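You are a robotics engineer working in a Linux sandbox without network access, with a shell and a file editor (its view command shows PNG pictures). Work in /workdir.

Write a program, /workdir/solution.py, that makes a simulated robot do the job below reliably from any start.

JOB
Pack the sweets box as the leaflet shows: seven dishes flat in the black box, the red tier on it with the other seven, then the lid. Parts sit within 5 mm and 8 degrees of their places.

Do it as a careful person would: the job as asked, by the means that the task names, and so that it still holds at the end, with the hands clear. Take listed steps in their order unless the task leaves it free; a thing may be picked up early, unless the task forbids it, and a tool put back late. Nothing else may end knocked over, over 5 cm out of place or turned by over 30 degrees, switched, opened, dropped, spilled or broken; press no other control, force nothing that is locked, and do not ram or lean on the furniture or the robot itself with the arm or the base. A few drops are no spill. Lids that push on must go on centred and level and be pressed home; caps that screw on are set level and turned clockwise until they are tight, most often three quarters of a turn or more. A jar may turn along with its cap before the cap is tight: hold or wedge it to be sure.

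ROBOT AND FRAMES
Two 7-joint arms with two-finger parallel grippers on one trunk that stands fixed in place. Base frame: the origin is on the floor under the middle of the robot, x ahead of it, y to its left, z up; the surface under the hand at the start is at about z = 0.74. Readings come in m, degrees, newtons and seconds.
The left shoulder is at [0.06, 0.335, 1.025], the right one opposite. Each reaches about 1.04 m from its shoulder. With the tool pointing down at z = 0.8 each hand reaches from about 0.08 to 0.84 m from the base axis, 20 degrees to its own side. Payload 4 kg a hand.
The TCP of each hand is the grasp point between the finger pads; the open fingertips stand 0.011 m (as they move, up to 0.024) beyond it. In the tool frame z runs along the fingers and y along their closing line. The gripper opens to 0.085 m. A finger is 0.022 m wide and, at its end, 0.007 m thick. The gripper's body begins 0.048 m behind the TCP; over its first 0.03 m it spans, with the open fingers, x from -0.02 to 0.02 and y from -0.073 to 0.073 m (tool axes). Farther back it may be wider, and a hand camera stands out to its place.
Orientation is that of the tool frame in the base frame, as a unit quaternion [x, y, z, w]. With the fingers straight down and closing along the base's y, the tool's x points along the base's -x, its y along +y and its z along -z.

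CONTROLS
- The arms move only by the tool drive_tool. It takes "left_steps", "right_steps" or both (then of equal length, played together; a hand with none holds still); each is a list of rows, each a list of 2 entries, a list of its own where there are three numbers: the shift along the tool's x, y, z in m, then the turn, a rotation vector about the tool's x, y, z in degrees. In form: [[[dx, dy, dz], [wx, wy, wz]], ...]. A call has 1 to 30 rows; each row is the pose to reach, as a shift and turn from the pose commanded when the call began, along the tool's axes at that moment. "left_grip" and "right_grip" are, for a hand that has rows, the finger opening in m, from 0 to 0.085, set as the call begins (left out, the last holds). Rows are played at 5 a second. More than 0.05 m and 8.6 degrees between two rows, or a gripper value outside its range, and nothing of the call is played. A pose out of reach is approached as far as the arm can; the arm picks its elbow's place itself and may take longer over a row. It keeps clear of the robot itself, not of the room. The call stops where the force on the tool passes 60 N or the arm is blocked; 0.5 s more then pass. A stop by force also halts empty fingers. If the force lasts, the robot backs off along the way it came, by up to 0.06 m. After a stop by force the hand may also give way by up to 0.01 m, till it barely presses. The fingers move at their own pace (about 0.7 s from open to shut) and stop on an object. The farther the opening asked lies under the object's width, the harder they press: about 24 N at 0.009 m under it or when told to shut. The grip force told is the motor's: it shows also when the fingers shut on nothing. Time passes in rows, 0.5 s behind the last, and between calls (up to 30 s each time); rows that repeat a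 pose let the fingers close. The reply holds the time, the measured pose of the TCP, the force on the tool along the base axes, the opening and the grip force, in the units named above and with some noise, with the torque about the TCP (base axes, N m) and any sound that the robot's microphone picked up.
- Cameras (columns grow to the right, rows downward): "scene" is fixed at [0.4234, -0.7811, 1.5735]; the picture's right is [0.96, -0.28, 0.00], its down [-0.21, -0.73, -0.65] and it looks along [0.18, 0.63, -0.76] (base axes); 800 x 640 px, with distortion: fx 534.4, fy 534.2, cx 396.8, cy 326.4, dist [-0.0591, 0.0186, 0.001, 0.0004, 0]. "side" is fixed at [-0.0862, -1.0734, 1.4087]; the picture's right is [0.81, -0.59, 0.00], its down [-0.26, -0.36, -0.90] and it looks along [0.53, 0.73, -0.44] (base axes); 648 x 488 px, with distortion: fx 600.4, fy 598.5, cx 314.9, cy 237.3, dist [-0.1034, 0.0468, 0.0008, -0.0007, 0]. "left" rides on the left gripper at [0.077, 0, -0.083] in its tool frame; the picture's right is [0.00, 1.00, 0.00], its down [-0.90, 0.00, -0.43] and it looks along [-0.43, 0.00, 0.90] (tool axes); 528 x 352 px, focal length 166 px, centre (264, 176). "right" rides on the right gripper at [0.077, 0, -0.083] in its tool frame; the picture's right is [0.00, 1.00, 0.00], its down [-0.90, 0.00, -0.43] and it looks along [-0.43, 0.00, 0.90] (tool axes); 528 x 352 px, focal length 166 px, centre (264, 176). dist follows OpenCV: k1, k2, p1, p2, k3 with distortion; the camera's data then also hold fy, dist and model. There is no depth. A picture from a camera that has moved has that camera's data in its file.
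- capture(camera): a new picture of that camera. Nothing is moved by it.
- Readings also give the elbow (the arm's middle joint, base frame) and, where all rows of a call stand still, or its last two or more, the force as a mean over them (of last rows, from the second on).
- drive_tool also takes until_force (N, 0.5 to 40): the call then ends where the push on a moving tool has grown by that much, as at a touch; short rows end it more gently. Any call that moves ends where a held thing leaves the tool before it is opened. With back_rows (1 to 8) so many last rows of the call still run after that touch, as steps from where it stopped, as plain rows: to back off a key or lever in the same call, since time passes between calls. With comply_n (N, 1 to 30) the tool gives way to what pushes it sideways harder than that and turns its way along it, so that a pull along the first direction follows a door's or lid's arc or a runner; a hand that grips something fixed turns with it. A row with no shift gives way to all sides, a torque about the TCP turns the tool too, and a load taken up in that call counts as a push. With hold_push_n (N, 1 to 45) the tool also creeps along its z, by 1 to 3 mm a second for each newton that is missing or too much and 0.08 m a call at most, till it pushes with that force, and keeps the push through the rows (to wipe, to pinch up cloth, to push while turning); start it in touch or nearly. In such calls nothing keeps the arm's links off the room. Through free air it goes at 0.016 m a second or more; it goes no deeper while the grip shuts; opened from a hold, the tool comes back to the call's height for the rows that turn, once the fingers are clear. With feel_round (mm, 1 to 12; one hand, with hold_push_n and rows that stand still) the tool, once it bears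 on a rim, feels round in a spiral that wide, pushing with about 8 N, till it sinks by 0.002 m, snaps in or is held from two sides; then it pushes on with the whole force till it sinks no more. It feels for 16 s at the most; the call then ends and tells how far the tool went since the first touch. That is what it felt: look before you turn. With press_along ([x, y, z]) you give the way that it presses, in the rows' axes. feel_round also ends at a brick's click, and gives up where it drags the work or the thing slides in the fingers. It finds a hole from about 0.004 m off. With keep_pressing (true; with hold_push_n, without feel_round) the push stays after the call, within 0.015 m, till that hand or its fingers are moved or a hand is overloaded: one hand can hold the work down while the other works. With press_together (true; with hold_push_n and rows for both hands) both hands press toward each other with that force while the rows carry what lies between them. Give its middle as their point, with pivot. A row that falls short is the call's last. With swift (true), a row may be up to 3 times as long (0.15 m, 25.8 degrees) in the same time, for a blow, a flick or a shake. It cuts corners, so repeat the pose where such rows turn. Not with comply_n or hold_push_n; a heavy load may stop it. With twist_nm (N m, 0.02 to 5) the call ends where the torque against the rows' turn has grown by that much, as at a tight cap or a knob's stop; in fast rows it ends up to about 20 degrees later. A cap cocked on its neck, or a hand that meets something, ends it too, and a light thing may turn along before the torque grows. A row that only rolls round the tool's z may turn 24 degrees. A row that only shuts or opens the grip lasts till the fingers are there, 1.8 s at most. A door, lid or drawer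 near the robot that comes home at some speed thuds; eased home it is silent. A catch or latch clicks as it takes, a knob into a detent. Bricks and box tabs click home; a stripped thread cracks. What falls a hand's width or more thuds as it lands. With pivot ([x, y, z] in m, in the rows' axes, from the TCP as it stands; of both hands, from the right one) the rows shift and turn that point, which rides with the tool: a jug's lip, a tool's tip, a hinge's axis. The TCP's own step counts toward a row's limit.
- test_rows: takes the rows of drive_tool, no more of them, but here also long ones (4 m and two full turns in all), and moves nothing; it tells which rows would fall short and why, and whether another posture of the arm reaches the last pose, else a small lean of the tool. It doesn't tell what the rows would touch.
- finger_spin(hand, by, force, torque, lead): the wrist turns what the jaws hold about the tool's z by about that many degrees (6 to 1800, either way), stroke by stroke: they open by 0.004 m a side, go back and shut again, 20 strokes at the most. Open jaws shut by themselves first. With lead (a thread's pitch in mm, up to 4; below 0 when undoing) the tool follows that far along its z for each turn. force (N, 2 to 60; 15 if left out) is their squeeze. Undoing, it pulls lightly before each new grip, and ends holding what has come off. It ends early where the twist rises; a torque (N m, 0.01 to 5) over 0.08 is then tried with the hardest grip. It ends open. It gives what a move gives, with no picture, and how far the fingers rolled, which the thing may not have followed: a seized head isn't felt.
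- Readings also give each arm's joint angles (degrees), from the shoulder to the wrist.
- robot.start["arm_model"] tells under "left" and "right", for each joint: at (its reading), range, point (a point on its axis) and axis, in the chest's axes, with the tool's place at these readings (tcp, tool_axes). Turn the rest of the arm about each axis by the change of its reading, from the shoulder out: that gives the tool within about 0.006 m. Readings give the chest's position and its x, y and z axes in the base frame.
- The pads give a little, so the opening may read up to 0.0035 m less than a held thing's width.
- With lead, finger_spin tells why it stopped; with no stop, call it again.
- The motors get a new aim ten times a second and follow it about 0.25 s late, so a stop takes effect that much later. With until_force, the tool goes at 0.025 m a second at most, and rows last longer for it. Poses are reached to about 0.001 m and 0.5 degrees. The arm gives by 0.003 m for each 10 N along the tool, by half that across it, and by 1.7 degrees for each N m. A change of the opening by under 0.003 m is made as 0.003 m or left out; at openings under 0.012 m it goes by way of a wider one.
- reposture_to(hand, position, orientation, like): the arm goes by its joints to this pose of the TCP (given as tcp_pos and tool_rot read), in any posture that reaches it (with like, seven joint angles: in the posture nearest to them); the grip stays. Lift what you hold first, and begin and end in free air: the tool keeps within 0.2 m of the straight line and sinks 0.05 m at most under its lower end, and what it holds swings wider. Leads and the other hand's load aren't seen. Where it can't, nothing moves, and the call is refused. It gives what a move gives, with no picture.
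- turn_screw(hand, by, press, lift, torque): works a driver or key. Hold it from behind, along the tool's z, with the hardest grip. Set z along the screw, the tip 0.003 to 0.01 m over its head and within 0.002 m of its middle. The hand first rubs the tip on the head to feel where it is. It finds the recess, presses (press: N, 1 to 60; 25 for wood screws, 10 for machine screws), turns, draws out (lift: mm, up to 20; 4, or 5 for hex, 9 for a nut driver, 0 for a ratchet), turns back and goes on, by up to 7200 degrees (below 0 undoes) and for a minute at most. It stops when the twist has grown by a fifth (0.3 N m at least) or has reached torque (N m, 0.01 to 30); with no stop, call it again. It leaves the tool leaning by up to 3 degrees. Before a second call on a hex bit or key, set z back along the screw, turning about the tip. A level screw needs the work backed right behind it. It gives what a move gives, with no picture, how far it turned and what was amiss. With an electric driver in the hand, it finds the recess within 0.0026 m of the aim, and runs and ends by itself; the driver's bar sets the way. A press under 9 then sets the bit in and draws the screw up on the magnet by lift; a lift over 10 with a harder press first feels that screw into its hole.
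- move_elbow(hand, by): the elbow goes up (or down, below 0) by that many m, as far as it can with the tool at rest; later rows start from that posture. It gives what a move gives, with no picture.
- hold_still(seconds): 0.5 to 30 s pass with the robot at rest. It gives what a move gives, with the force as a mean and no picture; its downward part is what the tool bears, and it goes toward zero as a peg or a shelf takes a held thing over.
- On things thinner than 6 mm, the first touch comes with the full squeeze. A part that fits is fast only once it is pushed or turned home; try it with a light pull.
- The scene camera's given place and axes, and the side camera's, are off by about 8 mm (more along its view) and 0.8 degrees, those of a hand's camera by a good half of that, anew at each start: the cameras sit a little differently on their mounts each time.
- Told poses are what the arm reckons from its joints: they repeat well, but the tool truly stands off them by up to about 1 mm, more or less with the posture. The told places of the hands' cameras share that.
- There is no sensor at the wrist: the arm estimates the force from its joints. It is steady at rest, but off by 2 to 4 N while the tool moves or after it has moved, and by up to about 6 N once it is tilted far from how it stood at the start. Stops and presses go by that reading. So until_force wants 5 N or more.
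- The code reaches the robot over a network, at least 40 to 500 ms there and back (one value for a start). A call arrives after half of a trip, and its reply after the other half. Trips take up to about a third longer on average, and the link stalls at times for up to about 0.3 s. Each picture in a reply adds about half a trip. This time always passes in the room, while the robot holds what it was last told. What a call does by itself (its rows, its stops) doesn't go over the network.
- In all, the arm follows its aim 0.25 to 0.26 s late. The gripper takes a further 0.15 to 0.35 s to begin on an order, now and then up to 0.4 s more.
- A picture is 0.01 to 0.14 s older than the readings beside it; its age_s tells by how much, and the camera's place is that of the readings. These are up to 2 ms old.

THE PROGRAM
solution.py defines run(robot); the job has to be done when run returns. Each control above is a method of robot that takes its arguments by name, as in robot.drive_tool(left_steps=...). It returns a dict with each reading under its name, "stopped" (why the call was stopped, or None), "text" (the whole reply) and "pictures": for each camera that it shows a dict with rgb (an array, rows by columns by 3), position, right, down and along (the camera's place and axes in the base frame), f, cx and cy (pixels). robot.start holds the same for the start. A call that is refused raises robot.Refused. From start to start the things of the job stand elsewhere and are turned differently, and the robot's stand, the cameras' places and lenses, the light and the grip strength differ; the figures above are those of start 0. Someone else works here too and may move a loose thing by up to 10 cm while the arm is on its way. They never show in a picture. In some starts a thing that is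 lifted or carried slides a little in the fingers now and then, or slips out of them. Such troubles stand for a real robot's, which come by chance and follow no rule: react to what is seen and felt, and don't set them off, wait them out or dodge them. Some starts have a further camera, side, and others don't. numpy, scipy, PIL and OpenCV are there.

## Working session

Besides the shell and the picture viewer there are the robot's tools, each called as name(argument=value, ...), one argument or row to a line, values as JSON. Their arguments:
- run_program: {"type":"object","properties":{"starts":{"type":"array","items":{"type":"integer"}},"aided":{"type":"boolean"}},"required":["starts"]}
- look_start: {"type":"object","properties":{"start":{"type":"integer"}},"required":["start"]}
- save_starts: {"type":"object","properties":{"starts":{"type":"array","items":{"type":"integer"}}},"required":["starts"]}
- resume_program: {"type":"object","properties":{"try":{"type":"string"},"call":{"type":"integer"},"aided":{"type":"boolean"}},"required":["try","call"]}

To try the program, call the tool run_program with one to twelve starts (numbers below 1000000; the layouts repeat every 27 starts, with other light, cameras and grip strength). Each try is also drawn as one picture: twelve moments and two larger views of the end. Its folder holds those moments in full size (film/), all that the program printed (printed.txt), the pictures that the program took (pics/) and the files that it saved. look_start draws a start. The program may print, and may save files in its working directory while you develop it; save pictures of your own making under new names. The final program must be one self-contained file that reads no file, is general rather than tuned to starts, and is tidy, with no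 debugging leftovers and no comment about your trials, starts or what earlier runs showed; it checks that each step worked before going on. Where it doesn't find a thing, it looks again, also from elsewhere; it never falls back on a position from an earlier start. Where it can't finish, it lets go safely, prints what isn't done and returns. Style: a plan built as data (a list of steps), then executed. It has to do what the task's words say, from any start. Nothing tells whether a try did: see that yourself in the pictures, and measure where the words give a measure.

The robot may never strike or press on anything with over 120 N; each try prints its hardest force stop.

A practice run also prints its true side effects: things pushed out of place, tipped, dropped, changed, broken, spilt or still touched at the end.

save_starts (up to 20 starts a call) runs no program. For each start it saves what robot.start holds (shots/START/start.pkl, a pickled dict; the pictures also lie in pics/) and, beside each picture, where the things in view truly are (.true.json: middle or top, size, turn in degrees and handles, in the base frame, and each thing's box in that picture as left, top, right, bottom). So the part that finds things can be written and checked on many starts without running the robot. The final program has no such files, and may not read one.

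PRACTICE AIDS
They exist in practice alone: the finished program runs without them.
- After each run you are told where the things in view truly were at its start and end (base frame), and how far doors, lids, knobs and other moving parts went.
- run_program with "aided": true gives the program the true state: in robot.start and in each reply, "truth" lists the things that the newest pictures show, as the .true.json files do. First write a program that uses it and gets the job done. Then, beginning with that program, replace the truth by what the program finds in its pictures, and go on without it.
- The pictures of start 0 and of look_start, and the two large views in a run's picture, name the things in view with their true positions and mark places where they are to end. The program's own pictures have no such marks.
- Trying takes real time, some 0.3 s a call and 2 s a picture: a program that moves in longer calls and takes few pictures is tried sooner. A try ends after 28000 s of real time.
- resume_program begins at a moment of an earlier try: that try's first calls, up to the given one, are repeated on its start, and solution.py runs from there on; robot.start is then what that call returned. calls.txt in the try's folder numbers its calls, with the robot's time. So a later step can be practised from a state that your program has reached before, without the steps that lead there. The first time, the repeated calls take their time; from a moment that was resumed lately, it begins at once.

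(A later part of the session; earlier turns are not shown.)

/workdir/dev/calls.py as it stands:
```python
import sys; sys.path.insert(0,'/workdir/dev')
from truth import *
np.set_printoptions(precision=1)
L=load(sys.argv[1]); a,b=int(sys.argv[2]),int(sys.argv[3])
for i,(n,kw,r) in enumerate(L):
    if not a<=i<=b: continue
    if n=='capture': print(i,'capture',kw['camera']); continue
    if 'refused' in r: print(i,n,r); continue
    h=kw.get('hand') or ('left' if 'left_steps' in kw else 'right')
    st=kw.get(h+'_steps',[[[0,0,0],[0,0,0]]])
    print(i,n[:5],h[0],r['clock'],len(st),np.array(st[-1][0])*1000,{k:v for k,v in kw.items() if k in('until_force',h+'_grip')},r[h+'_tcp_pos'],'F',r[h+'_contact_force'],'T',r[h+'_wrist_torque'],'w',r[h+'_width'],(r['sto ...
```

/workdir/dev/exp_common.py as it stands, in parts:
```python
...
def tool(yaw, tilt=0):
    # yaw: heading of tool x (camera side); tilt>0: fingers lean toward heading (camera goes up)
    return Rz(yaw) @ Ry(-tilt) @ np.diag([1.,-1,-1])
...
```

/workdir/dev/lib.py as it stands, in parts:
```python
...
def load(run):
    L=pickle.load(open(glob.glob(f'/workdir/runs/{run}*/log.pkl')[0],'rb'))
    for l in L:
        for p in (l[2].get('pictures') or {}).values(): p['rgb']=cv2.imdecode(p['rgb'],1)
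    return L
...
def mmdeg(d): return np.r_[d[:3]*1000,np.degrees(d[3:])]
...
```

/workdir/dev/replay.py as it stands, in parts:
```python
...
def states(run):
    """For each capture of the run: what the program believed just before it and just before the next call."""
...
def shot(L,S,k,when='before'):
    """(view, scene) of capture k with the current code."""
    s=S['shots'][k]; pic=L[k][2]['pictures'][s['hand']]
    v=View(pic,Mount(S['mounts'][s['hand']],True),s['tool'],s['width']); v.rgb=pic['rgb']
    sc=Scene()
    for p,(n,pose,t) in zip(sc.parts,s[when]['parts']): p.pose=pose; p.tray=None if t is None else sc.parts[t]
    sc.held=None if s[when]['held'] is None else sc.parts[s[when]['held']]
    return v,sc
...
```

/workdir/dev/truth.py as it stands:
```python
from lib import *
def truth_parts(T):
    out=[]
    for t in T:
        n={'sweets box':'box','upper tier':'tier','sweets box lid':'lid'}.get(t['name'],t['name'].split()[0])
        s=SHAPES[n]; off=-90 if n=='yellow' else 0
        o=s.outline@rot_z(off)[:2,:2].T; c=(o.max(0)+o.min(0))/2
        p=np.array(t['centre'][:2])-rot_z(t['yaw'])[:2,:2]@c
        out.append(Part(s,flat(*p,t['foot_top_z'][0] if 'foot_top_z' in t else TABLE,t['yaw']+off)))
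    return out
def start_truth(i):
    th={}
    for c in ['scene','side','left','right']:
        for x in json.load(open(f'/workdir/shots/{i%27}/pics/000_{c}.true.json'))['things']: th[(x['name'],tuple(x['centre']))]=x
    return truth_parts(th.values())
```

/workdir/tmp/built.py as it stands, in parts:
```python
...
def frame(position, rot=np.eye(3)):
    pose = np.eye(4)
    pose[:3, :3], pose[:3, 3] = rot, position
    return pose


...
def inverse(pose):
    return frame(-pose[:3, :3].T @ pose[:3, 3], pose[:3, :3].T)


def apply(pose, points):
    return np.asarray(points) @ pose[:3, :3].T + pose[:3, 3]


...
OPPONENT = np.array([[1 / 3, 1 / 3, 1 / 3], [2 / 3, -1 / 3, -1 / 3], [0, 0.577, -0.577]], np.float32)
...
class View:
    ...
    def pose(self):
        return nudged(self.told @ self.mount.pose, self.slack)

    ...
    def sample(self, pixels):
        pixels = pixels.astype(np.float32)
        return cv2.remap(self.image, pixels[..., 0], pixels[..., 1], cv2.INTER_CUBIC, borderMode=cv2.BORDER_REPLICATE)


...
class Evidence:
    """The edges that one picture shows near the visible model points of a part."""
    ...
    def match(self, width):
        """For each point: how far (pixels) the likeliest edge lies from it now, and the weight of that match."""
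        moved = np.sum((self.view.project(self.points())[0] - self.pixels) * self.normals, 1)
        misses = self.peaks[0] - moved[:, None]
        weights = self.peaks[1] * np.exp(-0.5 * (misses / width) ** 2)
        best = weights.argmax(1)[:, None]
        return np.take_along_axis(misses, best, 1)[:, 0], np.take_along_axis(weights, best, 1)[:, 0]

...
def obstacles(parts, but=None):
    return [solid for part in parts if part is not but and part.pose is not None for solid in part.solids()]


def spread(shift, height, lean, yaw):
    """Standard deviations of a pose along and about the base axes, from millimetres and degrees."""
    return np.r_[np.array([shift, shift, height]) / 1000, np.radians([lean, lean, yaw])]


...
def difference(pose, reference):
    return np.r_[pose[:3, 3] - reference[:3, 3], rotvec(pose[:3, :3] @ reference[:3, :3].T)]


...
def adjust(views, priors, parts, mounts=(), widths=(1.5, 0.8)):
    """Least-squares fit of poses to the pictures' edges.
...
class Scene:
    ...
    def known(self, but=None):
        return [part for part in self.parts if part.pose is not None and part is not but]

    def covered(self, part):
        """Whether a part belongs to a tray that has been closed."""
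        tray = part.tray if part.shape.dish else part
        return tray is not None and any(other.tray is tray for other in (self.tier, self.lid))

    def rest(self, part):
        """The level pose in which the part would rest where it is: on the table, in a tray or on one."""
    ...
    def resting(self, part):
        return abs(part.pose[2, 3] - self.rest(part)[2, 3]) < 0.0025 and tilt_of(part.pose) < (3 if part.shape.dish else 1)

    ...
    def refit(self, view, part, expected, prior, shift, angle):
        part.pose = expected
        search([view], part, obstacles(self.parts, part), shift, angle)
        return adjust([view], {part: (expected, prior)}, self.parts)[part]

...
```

```bash
cd /workdir; cat > tmp/t.py <<'E'
import sys; sys.path.insert(0,'/workdir/dev')
from replay import *
np.set_printoptions(precision=1)
run=sys.argv[1]; L=load(run); S=states(run); prev=None
for k,s in S['shots'].items():
    if s['before']['held'] is None: prev=None; continue
    v,sc=shot(L,S,k); p=sc.held
    if prev is None: prev=inverse(v.tool)@p.pose; print()
    exp=v.tool@prev
    f=sc.refit(v,p,exp,spread(6,5,5,10),0.004,6); adjust([v],{p:(exp,spread(6,5,5,10))},sc.parts)
    grip=frame(apply(v.tool,[0,0,0.015]),v.tool[:3,:3]); d=difference(inverse(grip)@p.pose@inverse(exp)@grip,np.eye(4))
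    print(k,p.name,round(f.share,2),'at pads, tool axes',mmdeg(d),'w',s['width'])
E
export OMP_NUM_THREADS=1; (python3 tmp/t.py 014_start0 > tmp/o1 & python3 tmp/t.py 014_start2 > tmp/o2; wait); cat tmp/o2; head -50 tmp/o1
```

```text
52 red 0.85 at pads, tool axes [-0.1 -0.1 -1.2  0.1 -0.4 -0.2] w 0.0148

65 red 0.92 at pads, tool axes [ 0.2 -0.  -1.1  0.   0.3  0.1] w 0.0148

78 green 0.79 at pads, tool axes [ 1.  -0.2 -1.5  0.6  0.1  0.3] w 0.0148
83 green 0.8 at pads, tool axes [ 1.6 -0.1  1.8  1.   0.3 -0.9] w 0.0148
88 green 0.81 at pads, tool axes [ 1.5 -0.2  1.5  1.1  0.5 -0. ] w 0.0148

101 blue 0.8 at pads, tool axes [ 0.8  0.2 -1.  -0.2 -1.  -0.2] w 0.0148

114 yellow 0.84 at pads, tool axes [ 1.2 -0.1 -2.3  0.4 -1.9  0.2] w 0.0148

127 white 0.74 at pads, tool axes [ 0.8  0.2 -1.9  0.2  0.2  0.2] w 0.0148

140 yellow 0.88 at pads, tool axes [ 1.5  0.2 -1.3  0.7 -0.  -0.1] w 0.0148

155 tier 0.81 at pads, tool axes [ 0.6  0.6 -1.4 -1.3  0.1  0.2] w 0.006
160 tier 0.76 at pads, tool axes [ 0.6  0.6 -2.5 -1.8  0.1  0.3] w 0.006
165 tier 0.51 at pads, tool axes [ 0.7  1.  -1.2 -1.4  0.2  0.1] w 0.006
171 tier 0.62 at pads, tool axes [-0.6  0.  -2.  -1.  -2.5  0.2] w 0.006

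185 tier 0.72 at pads, tool axes [ 0.1  0.1 -2.9  2.1  0.2 -0. ] w 0.006
190 tier 0.73 at pads, tool axes [ 0.1 -1.  -2.4  1.6  0.2  0.1] w 0.006
195 tier 0.73 at pads, tool axes [ 0.2 -0.9 -2.5  1.7  0.2  0.1] w 0.006
201 tier 0.78 at pads, tool axes [-0.4 -0.4 -4.4  2.4  0.3 -0.1] w 0.006
206 tier 0.5 at pads, tool axes [-0.8  0.8 -0.8  1.1 -3.1  0.2] w 0.006
208 tier 0.5 at pads, tool axes [-0.5  0.7  1.   0.2 -2.3  0.3] w 0.006
213 tier 0.51 at pads, tool axes [-0.8  0.6  0.5  0.1 -2.9  0.3] w 0.006
219 tier 0.48 at pads, tool axes [-1.6 -0.2 -8.3  3.7 -4.5 -0.3] w 0.006
224 tier 0.49 at pads, tool axes [-1.9 -0.1 -8.8  4.3 -5.2 -0.4] w 0.006
229 tier 0.49 at pads, tool axes [-1.8 -0.6 -9.3  4.3 -5.1 -0.3] w 0.006
235 tier 0.49 at pads, tool axes [-1.8 -0.5 -8.7  4.  -5.  -0.3] w 0.006
240 tier 0.48 at pads, tool axes [-2.   0.3 -8.5  3.7 -4.5 -0.3] w 0.006
245 tier 0.5 at pads, tool axes [-1.8 -0.3 -8.4  3.9 -4.9 -0.3] w 0.006

267 tier 0.68 at pads, tool axes [-0.3 -6.4 -3.6  0.9 -0.4  0.2] w 0.006
272 tier 0.64 at pads, tool axes [-0.3 -5.5 -4.3  1.2  0.   0.2] w 0.006
277 tier 0.47 at pads, tool axes [-0.8  0.5 -3.   0.5 -1.5  0.2] w 0.006
283 tier 0.51 at pads, tool axes [-1.2  0.3 -4.5  2.1 -1.7 -0.1] w 0.006
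288 tier 0.51 at pads, tool axes [-0.7  0.7  0.3  0.1 -0.8  0.2] w 0.006
293 tier 0.51 at pads, tool axes [-0.5  1.  -0.9  0.4 -1.   0.1] w 0.006
299 tier 0.5 at pads, tool axes [-2.   0.1 -9.8  3.9 -2.8 -0.4] w 0.006
304 tier 0.5 at pads, tool axes [-2.   0.  -9.3  3.7 -2.5 -0.4] w 0.006
309 tier 0.5 at pads, tool axes [-2.1 -0.5 -9.1  3.5 -2.4 -0.3] w 0.006

323 tier 0.83 at pads, tool axes [-0.4  1.1 -2.  -1.4 -0.1  0.2] w 0.006

336 purple 0.73 at pads, tool axes [-0.  -0.8 -1.2 -0.2 -0.7 -0.1] w 0.0148

352 teal 0.85 at pads, tool axes [-1.6  0.3  4.9 -0.7  2.9  2.9] w 0.0148
354 teal 0.72 at pads, tool axes [ 0.  -0.6  0.8 -4.6  4.1  1.8] w 0.0148

381 purple 0.73 at pads, tool axes [-0.1 -0.1 -1.3  0.4 -0.4  0. ] w 0.0148

394 purple 0.77 at pads, tool axes [ 0.3 -0.3 -0.7 -0.5 -0.1 -0.2] w 0.0148

422 teal 0.76 at pads, tool axes [ 0.4  0.3 -1.7 -0.4 -0.1  0.1] w 0.0148

435 pink 0.81 at pads, tool axes [ 1.8  0.5 -0.9  1.2 -0.   1.1] w 0.0148

448 pink 0.73 at pads, tool axes [-0.  -0.  -2.1 -0.7  0.2  4. ] w 0.0148
450 pink 0.73 at pads, tool axes [ 0.1  0.  -2.5 -0.1  0.3  4.6] w 0.0148

463 orange 0.9 at pads, tool axes [ 0.5  0.1 -1.5 -0.3  0.3  0. ] w 0.0148

478 lid 0.85 at pads, tool axes [ 0.9  0.3 -0.7  0.2  0.3 -0.1] w 0.0296
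483 lid 0.86 at pads, tool axes [ 1.   0.6 -0.6  0.3  0.4 -0.2] w 0.0296

41 red 0.81 at pads, tool axes [ 0.3  0.5 -1.7  0.2 -0.7  0.3] w 0.0149

54 red 0.84 at pads, tool axes [ 0.  -0.1 -2.4  0.3  0.8 -0.4] w 0.0149

67 green 0.76 at pads, tool axes [ 1.5  0.2 -2.5 -0.8 -0.7 -0. ] w 0.0149
70 green 0.73 at pads, tool axes [ 0.2  0.5 -1.  -1.  -0.7 -0.4] w 0.0149

84 green 0.76 at pads, tool axes [ 1.4  0.5 -1.6 -0.5 -1.1 -0.5] w 0.0149

97 blue 0.67 at pads, tool axes [ 0.5  0.5 -3.8  0.1 -1.4  0.4] w 0.0149

110 yellow 0.76 at pads, tool axes [ 1.8  0.5 -3.8  0.2 -0.4  0.7] w 0.0149
115 yellow 0.75 at pads, tool axes [ 2.4  0.7 -4.3  1.1 -0.4  1.1] w 0.0149
120 yellow 0.76 at pads, tool axes [ 2.4  0.7 -4.3  0.1 -1.   0.6] w 0.0149
126 yellow 0.81 at pads, tool axes [ 1.7  0.5 -1.9  0.3 -1.8  0.6] w 0.0149
131 yellow 0.8 at pads, tool axes [ 2.   0.4 -2.7  0.9 -2.   1. ] w 0.0149
136 yellow 0.81 at pads, tool axes [ 2.   0.6 -2.5  0.8 -2.1  0.8] w 0.0149
142 yellow 0.81 at pads, tool axes [ 1.9  0.3 -2.7  1.  -2.   0.9] w 0.0149
147 yellow 0.81 at pads, tool axes [ 2.   0.4 -3.1  0.6 -2.5  0.9] w 0.0149
152 yellow 0.82 at pads, tool axes [ 2.2  0.4 -3.1  0.3 -2.   0.6] w 0.0149
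158 yellow 0.79 at pads, tool axes [ 2.4  0.6 -3.2  0.5 -2.7  0.7] w 0.0149
163 yellow 0.8 at pads, tool axes [ 2.   0.6 -2.8  0.7 -2.8  0.8] w 0.0149
168 yellow 0.79 at pads, tool axes [ 2.3  0.4 -3.   0.1 -2.3  0.2] w 0.0149

193 yellow 0.83 at pads, tool axes [ 2.2 -0.2 -0.6 -0.1 -0.7 -1.4] w 0.0149

211 white 0.74 at pads, tool axes [ 0.4  0.6 -2.2  0.  -0.6  0.4] w 0.0149

224 yellow 0.64 at pads, tool axes [ 2.5 -0.2 -2.8  0.7 -1.1  1.2] w 0.0149

239 tier 0.8 at pads, tool axes [ 2.1  0.2  2.4  0.3 -0.4 -0.1] w 0.006
242 tier 0.78 at pads, tool axes [ 2.5  0.8  0.6 -0.2 -0.4 -0.4] w 0.006

257 tier 0.53 at pads, tool axes [-0.3 -5.  -6.5  1.9  0.5  0. ] w 0.006
262 tier 0.55 at pads, tool axes [-0.7 -5.1 -8.3  2.4  0.7 -0. ] w 0.006
267 tier 0.61 at pads, tool axes [-0.6 -5.  -7.9  2.3  0.6  0. ] w 0.006
273 tier 0.64 at pads, tool axes [-0.1 -4.1  0.7 -0.5  0.7  0.1] w 0.006
278 tier 0.72 at pads, tool axes [ 0.5  0.   4.2 -1.6  2.   0.2] w 0.006

292 tier 0.72 at pads, tool axes [-0.3 -1.1 -6.3  2.4  0.2  0. ] w 0.006
297 tier 0.74 at pads, tool axes [-0.7 -0.9 -6.8  2.4  0.1 -0. ] w 0.006
302 tier 0.74 at pads, tool axes [-0.5 -1.1 -7.   2.5  0.2  0. ] w 0.006
308 tier 0.67 at pads, tool axes [ 0.1 -4.1  0.4 -0.4 -0.2  0.2] w 0.006
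313 tier 0.8 at pads, tool axes [ 0.4 -0.   1.2 -0.  -0.2  0.2] w 0.006

327 tier 0.74 at pads, tool axes [-0.6 -0.7 -7.9  2.6  0.2 -0. ] w 0.006
332 tier 0.74 at pads, tool axes [-0.5 -1.  -7.5  2.7  0.2 -0. ] w 0.006
337 tier 0.67 at pads, tool axes [-0.5 -1.  -6.7  2.7  0.1 -0. ] w 0.006
343 tier 0.8 at pads, tool axes [0.1 0.  0.7 0.  0.  0.1] w 0.006
```

```bash
cd /workdir; cat > tmp/bleed.py <<'E'
import sys; sys.path.insert(0,'/workdir/dev')
from replay import *
np.set_printoptions(precision=2)
run=sys.argv[1]; L=load(run); S=states(run)
for hand in ('left','right'):
  for gamma in (1.0,1.5,2.2):
    rows=[]
    for k,s in list(S['shots'].items())[::2]:
        if s['hand']!=hand: continue
        v,sc=shot(L,S,k,'after') if k>31 else shot(L,S,k)
        if k<=31: continue
        rgb=v.rgb.astype(np.float32); high,low=rgb.max(2),rgb.min(2); grey=(high-low<.25*high)&(low>70); white=np.median(rgb[grey],0)
        base=v.image; v.image=((rgb/white)**gamma@OPPONENT.T).astype(np.float32)/gamma**.5
        for p in sc.known(sc.held):
            if not p.shape.dish or sc.covered(p) or not sc.resting(p) or np.linalg.norm((p.pose-v.pose)[:2,3])>0.2: continue
            p.pose=sc.rest(p); f=adjust([v],{p:(p.pose,spread(3,0.2,0.05,3))},sc.parts)[p]
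            if f.share<0.6 or f.count<60: continue
            e=Evidence(v,p,obstacles(sc.parts,p),4); m,w=e.match(1.2); ed=p.shape.edges[e.index]; gain=np.linalg.norm(e.gains,axis=1)/1000
            at=e.pixels+m[:,None]*e.normals; im=v.image; v.image=base
            a,b=[v.sample((at+q*e.normals)[None])[0][:,0] for q in (1.8,-1.8)]; v.image=im
            rows+=[(q,fa,mm,(x-y)/(x+y+.02),g) for q,fa,mm,ww,g,x,y in zip(ed,e.facing,m,w,gain,a,b) if ww>0.3]
    if not rows: continue
    R=np.array(rows); print(run,hand,'gamma',gamma,len(R),'sd',R[:,2].std().round(3))
    for q in (0,1,2):
        for fa in (0,1):
            g=(R[:,0]==q)&(R[:,1]==fa)
            if g.sum()>50:
                print('   ',q,fa,g.sum(),'median',np.median(R[g,2]).round(2),'by contrast',np.array([np.median(R[g&(R[:,3]>a)&(R[:,3]<=b),2]) if (g&(R[:,3]>a)&(R[:,3]<=b)).sum()>25 else np.nan for a,b in ((-1,-.4),(-.4,-.15),(-.15,.15),(.15,.4),(.4,1))]))
E
export OMP_NUM_THREADS=1; (python3 tmp/bleed.py 014_start0 > tmp/o1 & python3 tmp/bleed.py 014_start2 > tmp/o2; wait); cat tmp/o1 tmp/o2
```

```text
014_start0 left gamma 1.0 10639 sd 0.321
    0 0 2993 median -0.16 by contrast [  nan  0.12 -0.03 -0.03 -0.34]
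    0 1 1388 median -0.21 by contrast [  nan   nan -0.03 -0.14 -0.29]
    1 0 2316 median 0.02 by contrast [  nan   nan  0.14  0.06 -0.06]
    1 1 2793 median 0.0 by contrast [  nan -0.06  0.01  0.07 -0.04]
    2 1 320 median 0.13 by contrast [ 0.29  0.23  0.18   nan -0.53]
014_start0 left gamma 1.5 10229 sd 0.274
    0 0 2928 median -0.06 by contrast [  nan  0.06 -0.03  0.04 -0.15]
    0 1 1388 median -0.1 by contrast [  nan   nan  0.09 -0.08 -0.13]
    1 0 2261 median 0.11 by contrast [ nan  nan 0.18 0.13 0.06]
    1 1 2656 median 0.16 by contrast [ nan  nan 0.2  0.21 0.12]
    2 1 202 median 0.08 by contrast [0.16 0.07 0.06  nan  nan]
014_start0 left gamma 2.2 9034 sd 0.274
    0 0 2617 median 0.06 by contrast [ nan 0.01 0.05 0.12 0.01]
    0 1 1144 median 0.04 by contrast [  nan   nan  0.23  0.04 -0.  ]
    1 0 1973 median 0.26 by contrast [ nan  nan 0.25 0.28 0.24]
    1 1 2434 median 0.36 by contrast [ nan  nan 0.43 0.39 0.33]
    2 1 127 median -0.15 by contrast [  nan -0.17   nan   nan   nan]
014_start0 right gamma 1.0 842 sd 0.236
    0 0 276 median 0.0 by contrast [  nan   nan   nan  0.09 -0.04]
    0 1 120 median -0.07 by contrast [  nan   nan   nan  0.08 -0.09]
    1 0 107 median 0.04 by contrast [ nan  nan  nan 0.13 0.02]
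    1 1 250 median 0.05 by contrast [ nan  nan 0.17 0.02 0.02]
014_start0 right gamma 1.5 831 sd 0.234
    0 0 271 median 0.1 by contrast [ nan  nan  nan 0.15 0.08]
    0 1 122 median 0.07 by contrast [ nan  nan  nan 0.1  0.07]
    1 0 109 median 0.14 by contrast [ nan  nan  nan 0.18 0.11]
    1 1 245 median 0.12 by contrast [ nan  nan 0.26 0.15 0.11]
014_start0 right gamma 2.2 783 sd 0.223
    0 0 261 median 0.22 by contrast [ nan  nan  nan 0.24 0.2 ]
    0 1 123 median 0.23 by contrast [ nan  nan  nan 0.31 0.22]
    1 0 109 median 0.27 by contrast [ nan  nan  nan 0.28 0.24]
    1 1 224 median 0.28 by contrast [ nan  nan 0.36 0.3  0.26]
014_start2 left gamma 1.0 9534 sd 0.277
    0 0 3005 median 0.14 by contrast [ nan 0.24 0.19 0.17 0.07]
    0 1 1336 median 0.07 by contrast [ nan  nan 0.27 0.07 0.01]
    1 0 1590 median -0.0 by contrast [  nan   nan  0.05  0.02 -0.02]
    1 1 2544 median 0.08 by contrast [ nan 0.2  0.13 0.1  0.06]
    2 1 367 median 0.13 by contrast [0.11 0.15 0.12  nan  nan]
014_start2 left gamma 1.5 9044 sd 0.27
    0 0 2805 median 0.18 by contrast [ nan 0.19 0.18 0.26 0.15]
    0 1 1319 median 0.14 by contrast [ nan  nan 0.36 0.14 0.09]
    1 0 1581 median 0.06 by contrast [ nan  nan 0.09 0.06 0.05]
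    1 1 2405 median 0.14 by contrast [ nan  nan 0.23 0.17 0.11]
    2 1 269 median 0.07 by contrast [0.06 0.06 0.1   nan  nan]
014_start2 left gamma 2.2 8395 sd 0.275
    0 0 2560 median 0.25 by contrast [ nan 0.13 0.19 0.35 0.28]
    0 1 1303 median 0.23 by contrast [ nan  nan 0.42 0.2  0.18]
    1 0 1531 median 0.15 by contrast [ nan  nan 0.13 0.14 0.15]
    1 1 2220 median 0.22 by contrast [ nan  nan 0.37 0.26 0.19]
    2 1 163 median 0.03 by contrast [0.05 0.02  nan  nan  nan]
014_start2 right gamma 1.0 3697 sd 0.344
    0 0 1158 median 0.09 by contrast [ nan 0.07 0.12 0.1  0.07]
    0 1 466 median 0.03 by contrast [  nan   nan  0.21 -0.08  0.05]
    1 0 670 median 0.03 by contrast [  nan   nan  0.12  0.06 -0.  ]
    1 1 1077 median 0.16 by contrast [ nan 0.19 0.3  0.2  0.03]
    2 1 51 median 0.01 by contrast [  nan   nan   nan   nan -0.07]
014_start2 right gamma 1.5 3222 sd 0.348
    0 0 1038 median 0.12 by contrast [ nan 0.08 0.16 0.12 0.12]
    0 1 434 median 0.1 by contrast [  nan   nan  0.27 -0.01  0.13]
    1 0 630 median 0.06 by contrast [ nan  nan 0.18 0.07 0.02]
    1 1 838 median 0.18 by contrast [ nan  nan 0.4  0.25 0.07]
014_start2 right gamma 2.2 2047 sd 0.36
    0 0 627 median 0.16 by contrast [ nan 0.08 0.14 0.18 0.17]
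    0 1 258 median 0.13 by contrast [ nan  nan  nan 0.11 0.17]
    1 0 413 median 0.06 by contrast [ nan  nan 0.18 0.09 0.02]
    1 1 561 median 0.16 by contrast [ nan  nan 0.29 0.32 0.09]
```

```bash
cd /workdir; python3 dev/calls.py 014_start2 348 356 | cut -c1-200; python3 dev/calls.py 014_start2 362 373 | cut -c1-200;  python3 dev/calls.py 014_start2 403 414 | cut -c1-200; python3 - <<'E'
import sys; sys.path.insert(0,'/workdir/dev')
from replay import *
L=load('014_start2'); S=states('014_start2')
for k in (39,365,366,406,407): print(k,L[k][2].get('text','')[:900].replace('\n',' | ')); print([x for x in L[k][2] if 'sound' in x or 'hear' in x])
E
```

```text
348 drive r 779.7 1 [0. 0. 0.] {'right_grip': 0} [0.722, -0.4092, 0.7953] F [-0.5, -1.6, 0.2] T [0.36, 0.09, 0.05] w 0.0148  
349 drive r 783.2 14 [  17.7   -0.2 -128.2] {} [0.7229, -0.4092, 0.9248] F [-1.6, -2.0, 0.7] T [0.31, -0.29, -0.04] w 0.0148  
350 drive r 789.9 30 [-371.9  173.8  -51.8] {} [0.6213, -0.0082, 0.9253] F [0.2, -1.8, -1.2] T [0.23, -0.07, 0.08] w 0.0148  
351 drive r 791.4 4 [ 24.  -15.7   3.4] {} [0.6141, 0.02, 0.9243] F [0.0, -1.7, -0.8] T [0.15, -0.01, 0.11] w 0.0148  
352 capture right
353 drive r 793.1 3 [ 4.4  0.1 -4.3] {} [0.6157, 0.0234, 0.9298] F [-1.3, -1.8, -0.6] T [0.4, -0.22, 0.04] w 0.0148  
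354 capture right
355 drive r 794.8 3 [-0.1 -0.1  0. ] {} [0.6157, 0.0234, 0.9296] F [-0.5, -1.9, -1.0] T [0.47, 0.02, -0.03] w 0.0148  
356 drive r 798.9 17 [-5.8  0.2 65.8] {'until_force': 7} [0.6149, 0.0246, 0.8656] F [-1.4, -1.1, 2.5] T [0.38, -0.4, 0.17] w 0.0148  
362 drive r 808.4 3 [-0.5 -1.  -0.2] {} [0.8005, -0.294, 0.9018] F [-0.5, -1.3, 0.0] T [0.22, -0.12, 0.08] w 0.0288  
363 drive r 814.5 27 [-27.4   0.  102.5] {'until_force': 7} [0.8006, -0.2943, 0.7953] F [0.2, -1.9, 0.6] T [0.22, 0.14, 0.14] w 0.0288  
364 drive r 815.7 1 [0. 0. 0.] {'right_grip': 0} [0.8006, -0.2942, 0.7958] F [0.2, -1.8, 0.7] T [0.19, 0.13, 0.13] w 0.0148  
365 drive r 817.2 14 [  33.6   -0.1 -124.8] {} [0.8002, -0.2948, 0.8398] F [-0.3, -1.5, -0.8] T [0.21, -0.11, 0.04] w 0.0 stopped in row 5 (right hand): the held thing left the tool; the commanded pos
366 drive r 818.5 1 [0. 0. 0.] {'right_grip': 0.0288} [0.7998, -0.2949, 0.84] F [-0.5, -2.3, 0.4] T [0.26, 0.01, 0.12] w 0.0288  
367 drive r 820.6 7 [ 16.2  -0.  -59.9] {} [0.8, -0.2945, 0.9021] F [-1.0, -2.4, -0.4] T [0.39, -0.07, 0.11] w 0.0288  
368 drive r 824.8 18 [-356.2  298.7 -177.3] {'right_grip': 0.02} [0.3994, -0.5801, 0.9798] F [-0.5, 0.1, -0.6] T [0.08, 0.06, 0.07] w 0.02  
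369 capture right
370 drive r 827.7 9 [  51.6 -194.3    4.5] {'right_grip': 0.02} [0.6001, -0.5996, 0.9806] F [-1.3, -3.3, -1.9] T [0.44, -0.2, -0.04] w 0.02  
371 capture right
372 drive r 831.3 12 [ -74.3 -244.2  -19.7] {'right_grip': 0.02} [0.7602, -0.3989, 0.98] F [-1.0, -0.2, -0.5] T [-0.02, -0.29, 0.08] w 0.02  
373 capture right
403 drive r 895.4 27 [-14.8   0.2 105.1] {'until_force': 7} [0.6698, -0.0875, 0.7942] F [-1.1, -0.5, -0.3] T [0.13, -0.16, 0.19] w 0.0288  
404 drive r 896.6 1 [0. 0. 0.] {'right_grip': 0} [0.6698, -0.0877, 0.7943] F [-1.5, -0.6, 0.0] T [0.13, -0.25, 0.24] w 0.0148  
405 drive r 899.5 14 [  17.8    0.2 -127.6] {} [0.6699, -0.0875, 0.9114] F [-0.6, -2.1, 0.0] T [0.29, -0.19, 0.01] w 0.0 stopped in row 12 (right hand): the held thing left the tool; the commanded pos
406 drive r 900.7 1 [0. 0. 0.] {'right_grip': 0.0288} [0.6697, -0.0872, 0.9113] F [-0.3, -2.1, 0.0] T [0.3, -0.15, -0.02] w 0.0288  
407 drive r 905.4 20 [-118.6  546.6  -85.5] {'right_grip': 0.02} [0.3998, -0.5804, 0.9808] F [0.7, -1.4, 0.6] T [0.27, 0.25, 0.0] w 0.02  
408 capture right
409 drive r 908.3 9 [  51.6 -194.2    4.8] {'right_grip': 0.02} [0.6003, -0.5998, 0.9804] F [0.3, -1.5, -0.5] T [0.18, 0.13, 0.12] w 0.02  
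410 capture right
411 drive r 911.9 12 [ -74.2 -244.3  -19.6] {'right_grip': 0.02} [0.7605, -0.3995, 0.9802] F [0.0, -0.8, -1.1] T [0.14, -0.03, 0.12] w 0.02  
412 capture right
413 drive r 915.4 12 [ -61.2 -314.8  -33. ] {'right_grip': 0.02} [0.7192, -0.0794, 0.9798] F [0.6, -2.4, -1.6] T [0.28, -0.07, 0.27] w 0.02  
414 capture right
39 clock: 153.9 | left_tcp_pos: [0.59, 0.5289, 0.8659] | left_tool_rot: [0.717, -0.697, 0.001, -0.002] | left_contact_force: [-1.5, 0.9, -0.1] | left_wrist_torque: [-0.18, -0.17, 0.03] | left_width: 0.0 | left_grip_force: 20.3 | left_joint angles: [-36.7, 47.9, -31.4, 74.7, 25.5, 64.1, 91.2] | left_elbow: [0.305, 0.5201, 1.309] | right_tcp_pos: [0.32, -0.5201, 1.0502] | right_tool_rot: [0.952, -0.305, -0.002, -0.001] | right_contact_force: [1.1, -0.4, -1.3] | right_wrist_torque: [0.1, 0.32, 0.02] | right_width: 0.0204 | right_grip_force: 0.1 | right_joint angles: [-25.7, 2.6, 11.3, 103.2, -0.6, 74.5, 1.7] | right_elbow: [0.0759, -0.3439, 1.4451] | left joints allow a turn about the tool's z of: [100.0, -320.0] | chest position: [0.0002, 0.0001, 1.0248] | chest axes: [[1.0, 0.0, 0.0], [0.0, 1.0, 0.0], [0.0, 0.0, 1.0]] | stopped in row 8 (left hand): the held thing left the tool; the commanded pose is now the measured one
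[]
365 clock: 817.2 | left_tcp_pos: [0.3202, 0.52, 1.0503] | left_tool_rot: [0.953, 0.302, 0.0, -0.001] | left_contact_force: [-0.2, 1.9, 0.0] | left_wrist_torque: [-0.27, 0.08, 0.05] | left_width: 0.0248 | left_grip_force: 0.1 | left_joint angles: [-32.9, 2.6, 3.6, 103.2, -0.1, 74.2, 1.2] | left_elbow: [0.0728, 0.3449, 1.445] | right_tcp_pos: [0.8002, -0.2948, 0.8398] | right_tool_rot: [0.991, -0.017, 0.132, 0.002] | right_contact_force: [-0.3, -1.5, -0.8] | right_wrist_torque: [0.21, -0.11, 0.04] | right_width: 0.0 | right_grip_force: 20.4 | right_joint angles: [0.6, 59.8, -7.2, 48.9, 9.1, 56.6, -9.4] | right_elbow: [0.423, -0.3311, 1.2369] | right joints allow a turn about the tool's z of: [190.0, -200.0] | chest position: [0.0002, 0.0001, 1.0248] | chest axes: [[1.0, 0.0, 0.0], [0.0, 1.0, 0.0], [0.0, 0.0, 1.0]] | stopped in row 5 (right hand): the held thing left the tool; the commanded pose is now the measured one
[]
366 clock: 818.5 | left_tcp_pos: [0.3203, 0.5199, 1.0503] | left_tool_rot: [0.953, 0.302, 0.0, -0.001] | left_contact_force: [-0.3, 1.9, 0.0] | left_mean force: [-0.2, 1.9, 0.0] | left_wrist_torque: [-0.27, 0.06, 0.06] | left_width: 0.0248 | left_grip_force: 0.0 | left_joint angles: [-32.9, 2.6, 3.6, 103.2, -0.1, 74.2, 1.2] | left_elbow: [0.0728, 0.3449, 1.445] | right_tcp_pos: [0.7998, -0.2949, 0.84] | right_tool_rot: [0.991, -0.017, 0.131, 0.002] | right_contact_force: [-0.5, -2.3, 0.4] | right_mean force: [-0.49, -2.32, 0.33] | right_wrist_torque: [0.26, 0.01, 0.12] | right_width: 0.0288 | right_grip_force: 0.1 | right_joint angles: [0.6, 59.8, -7.2, 48.7, 9.1, 56.9, -9.4] | right_elbow: [0.423, -0.3311, 1.2369] | right joints allow a turn about the tool's z of: [190.0, -200.0] | chest position: [0.0002, 0.0001, 1.0248] | chest axes: [[1.0, 0.0, 0.0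], [0.0, 1.0, 0.0], [0.0, 0.0, 1.0]]
[]
406 clock: 900.7 | left_tcp_pos: [0.3203, 0.5199, 1.0503] | left_tool_rot: [0.953, 0.302, 0.0, -0.001] | left_contact_force: [-2.7, -1.1, 0.1] | left_mean force: [-2.77, -1.04, 0.07] | left_wrist_torque: [0.15, -0.3, 0.1] | left_width: 0.0248 | left_grip_force: 0.1 | left_joint angles: [-32.8, 2.6, 3.6, 103.2, -0.1, 74.2, 1.3] | left_elbow: [0.073, 0.3449, 1.4448] | right_tcp_pos: [0.6697, -0.0872, 0.9113] | right_tool_rot: [0.989, -0.134, 0.067, 0.009] | right_contact_force: [-0.3, -2.1, 0.0] | right_mean force: [-0.36, -2.15, -0.1] | right_wrist_torque: [0.3, -0.15, -0.02] | right_width: 0.0288 | right_grip_force: 0.1 | right_joint angles: [23.4, 49.5, -1.3, 55.4, 6.4, 69.3, -41.5] | right_elbow: [0.355, -0.208, 1.2978] | right joints allow a turn about the tool's z of: [150.0, -240.0] | chest position: [0.0002, 0.0001, 1.0248] | chest axes: [[1.0, 0.0, 0.0], [0.0, 1.0, 0.0], [0.0, 0.0, 1.0]]
[]
407 clock: 905.4 | left_tcp_pos: [0.3203, 0.5199, 1.0503] | left_tool_rot: [0.953, 0.302, 0.0, -0.001] | left_contact_force: [-2.1, 0.0, -1.4] | left_wrist_torque: [-0.05, -0.23, 0.13] | left_width: 0.0248 | left_grip_force: 0.2 | left_joint angles: [-32.8, 2.6, 3.6, 103.2, -0.1, 74.2, 1.2] | left_elbow: [0.073, 0.3449, 1.4448] | right_tcp_pos: [0.3998, -0.5804, 0.9808] | right_tool_rot: [0.761, -0.647, 0.035, 0.029] | right_contact_force: [0.7, -1.4, 0.6] | right_wrist_torque: [0.27, 0.25, 0.0] | right_width: 0.02 | right_grip_force: 0.0 | right_joint angles: [-17.3, 16.9, 21.4, 100.2, -2.9, 60.2, -41.8] | right_elbow: [0.1771, -0.373, 1.427] | right joints allow a turn about the tool's z of: [200.0, -280.0] | chest position: [0.0002, 0.0001, 1.0248] | chest axes: [[1.0, -0.0001, 0.0], [0.0001, 1.0, 0.0], [0.0, 0.0, 1.0]]
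[]
```

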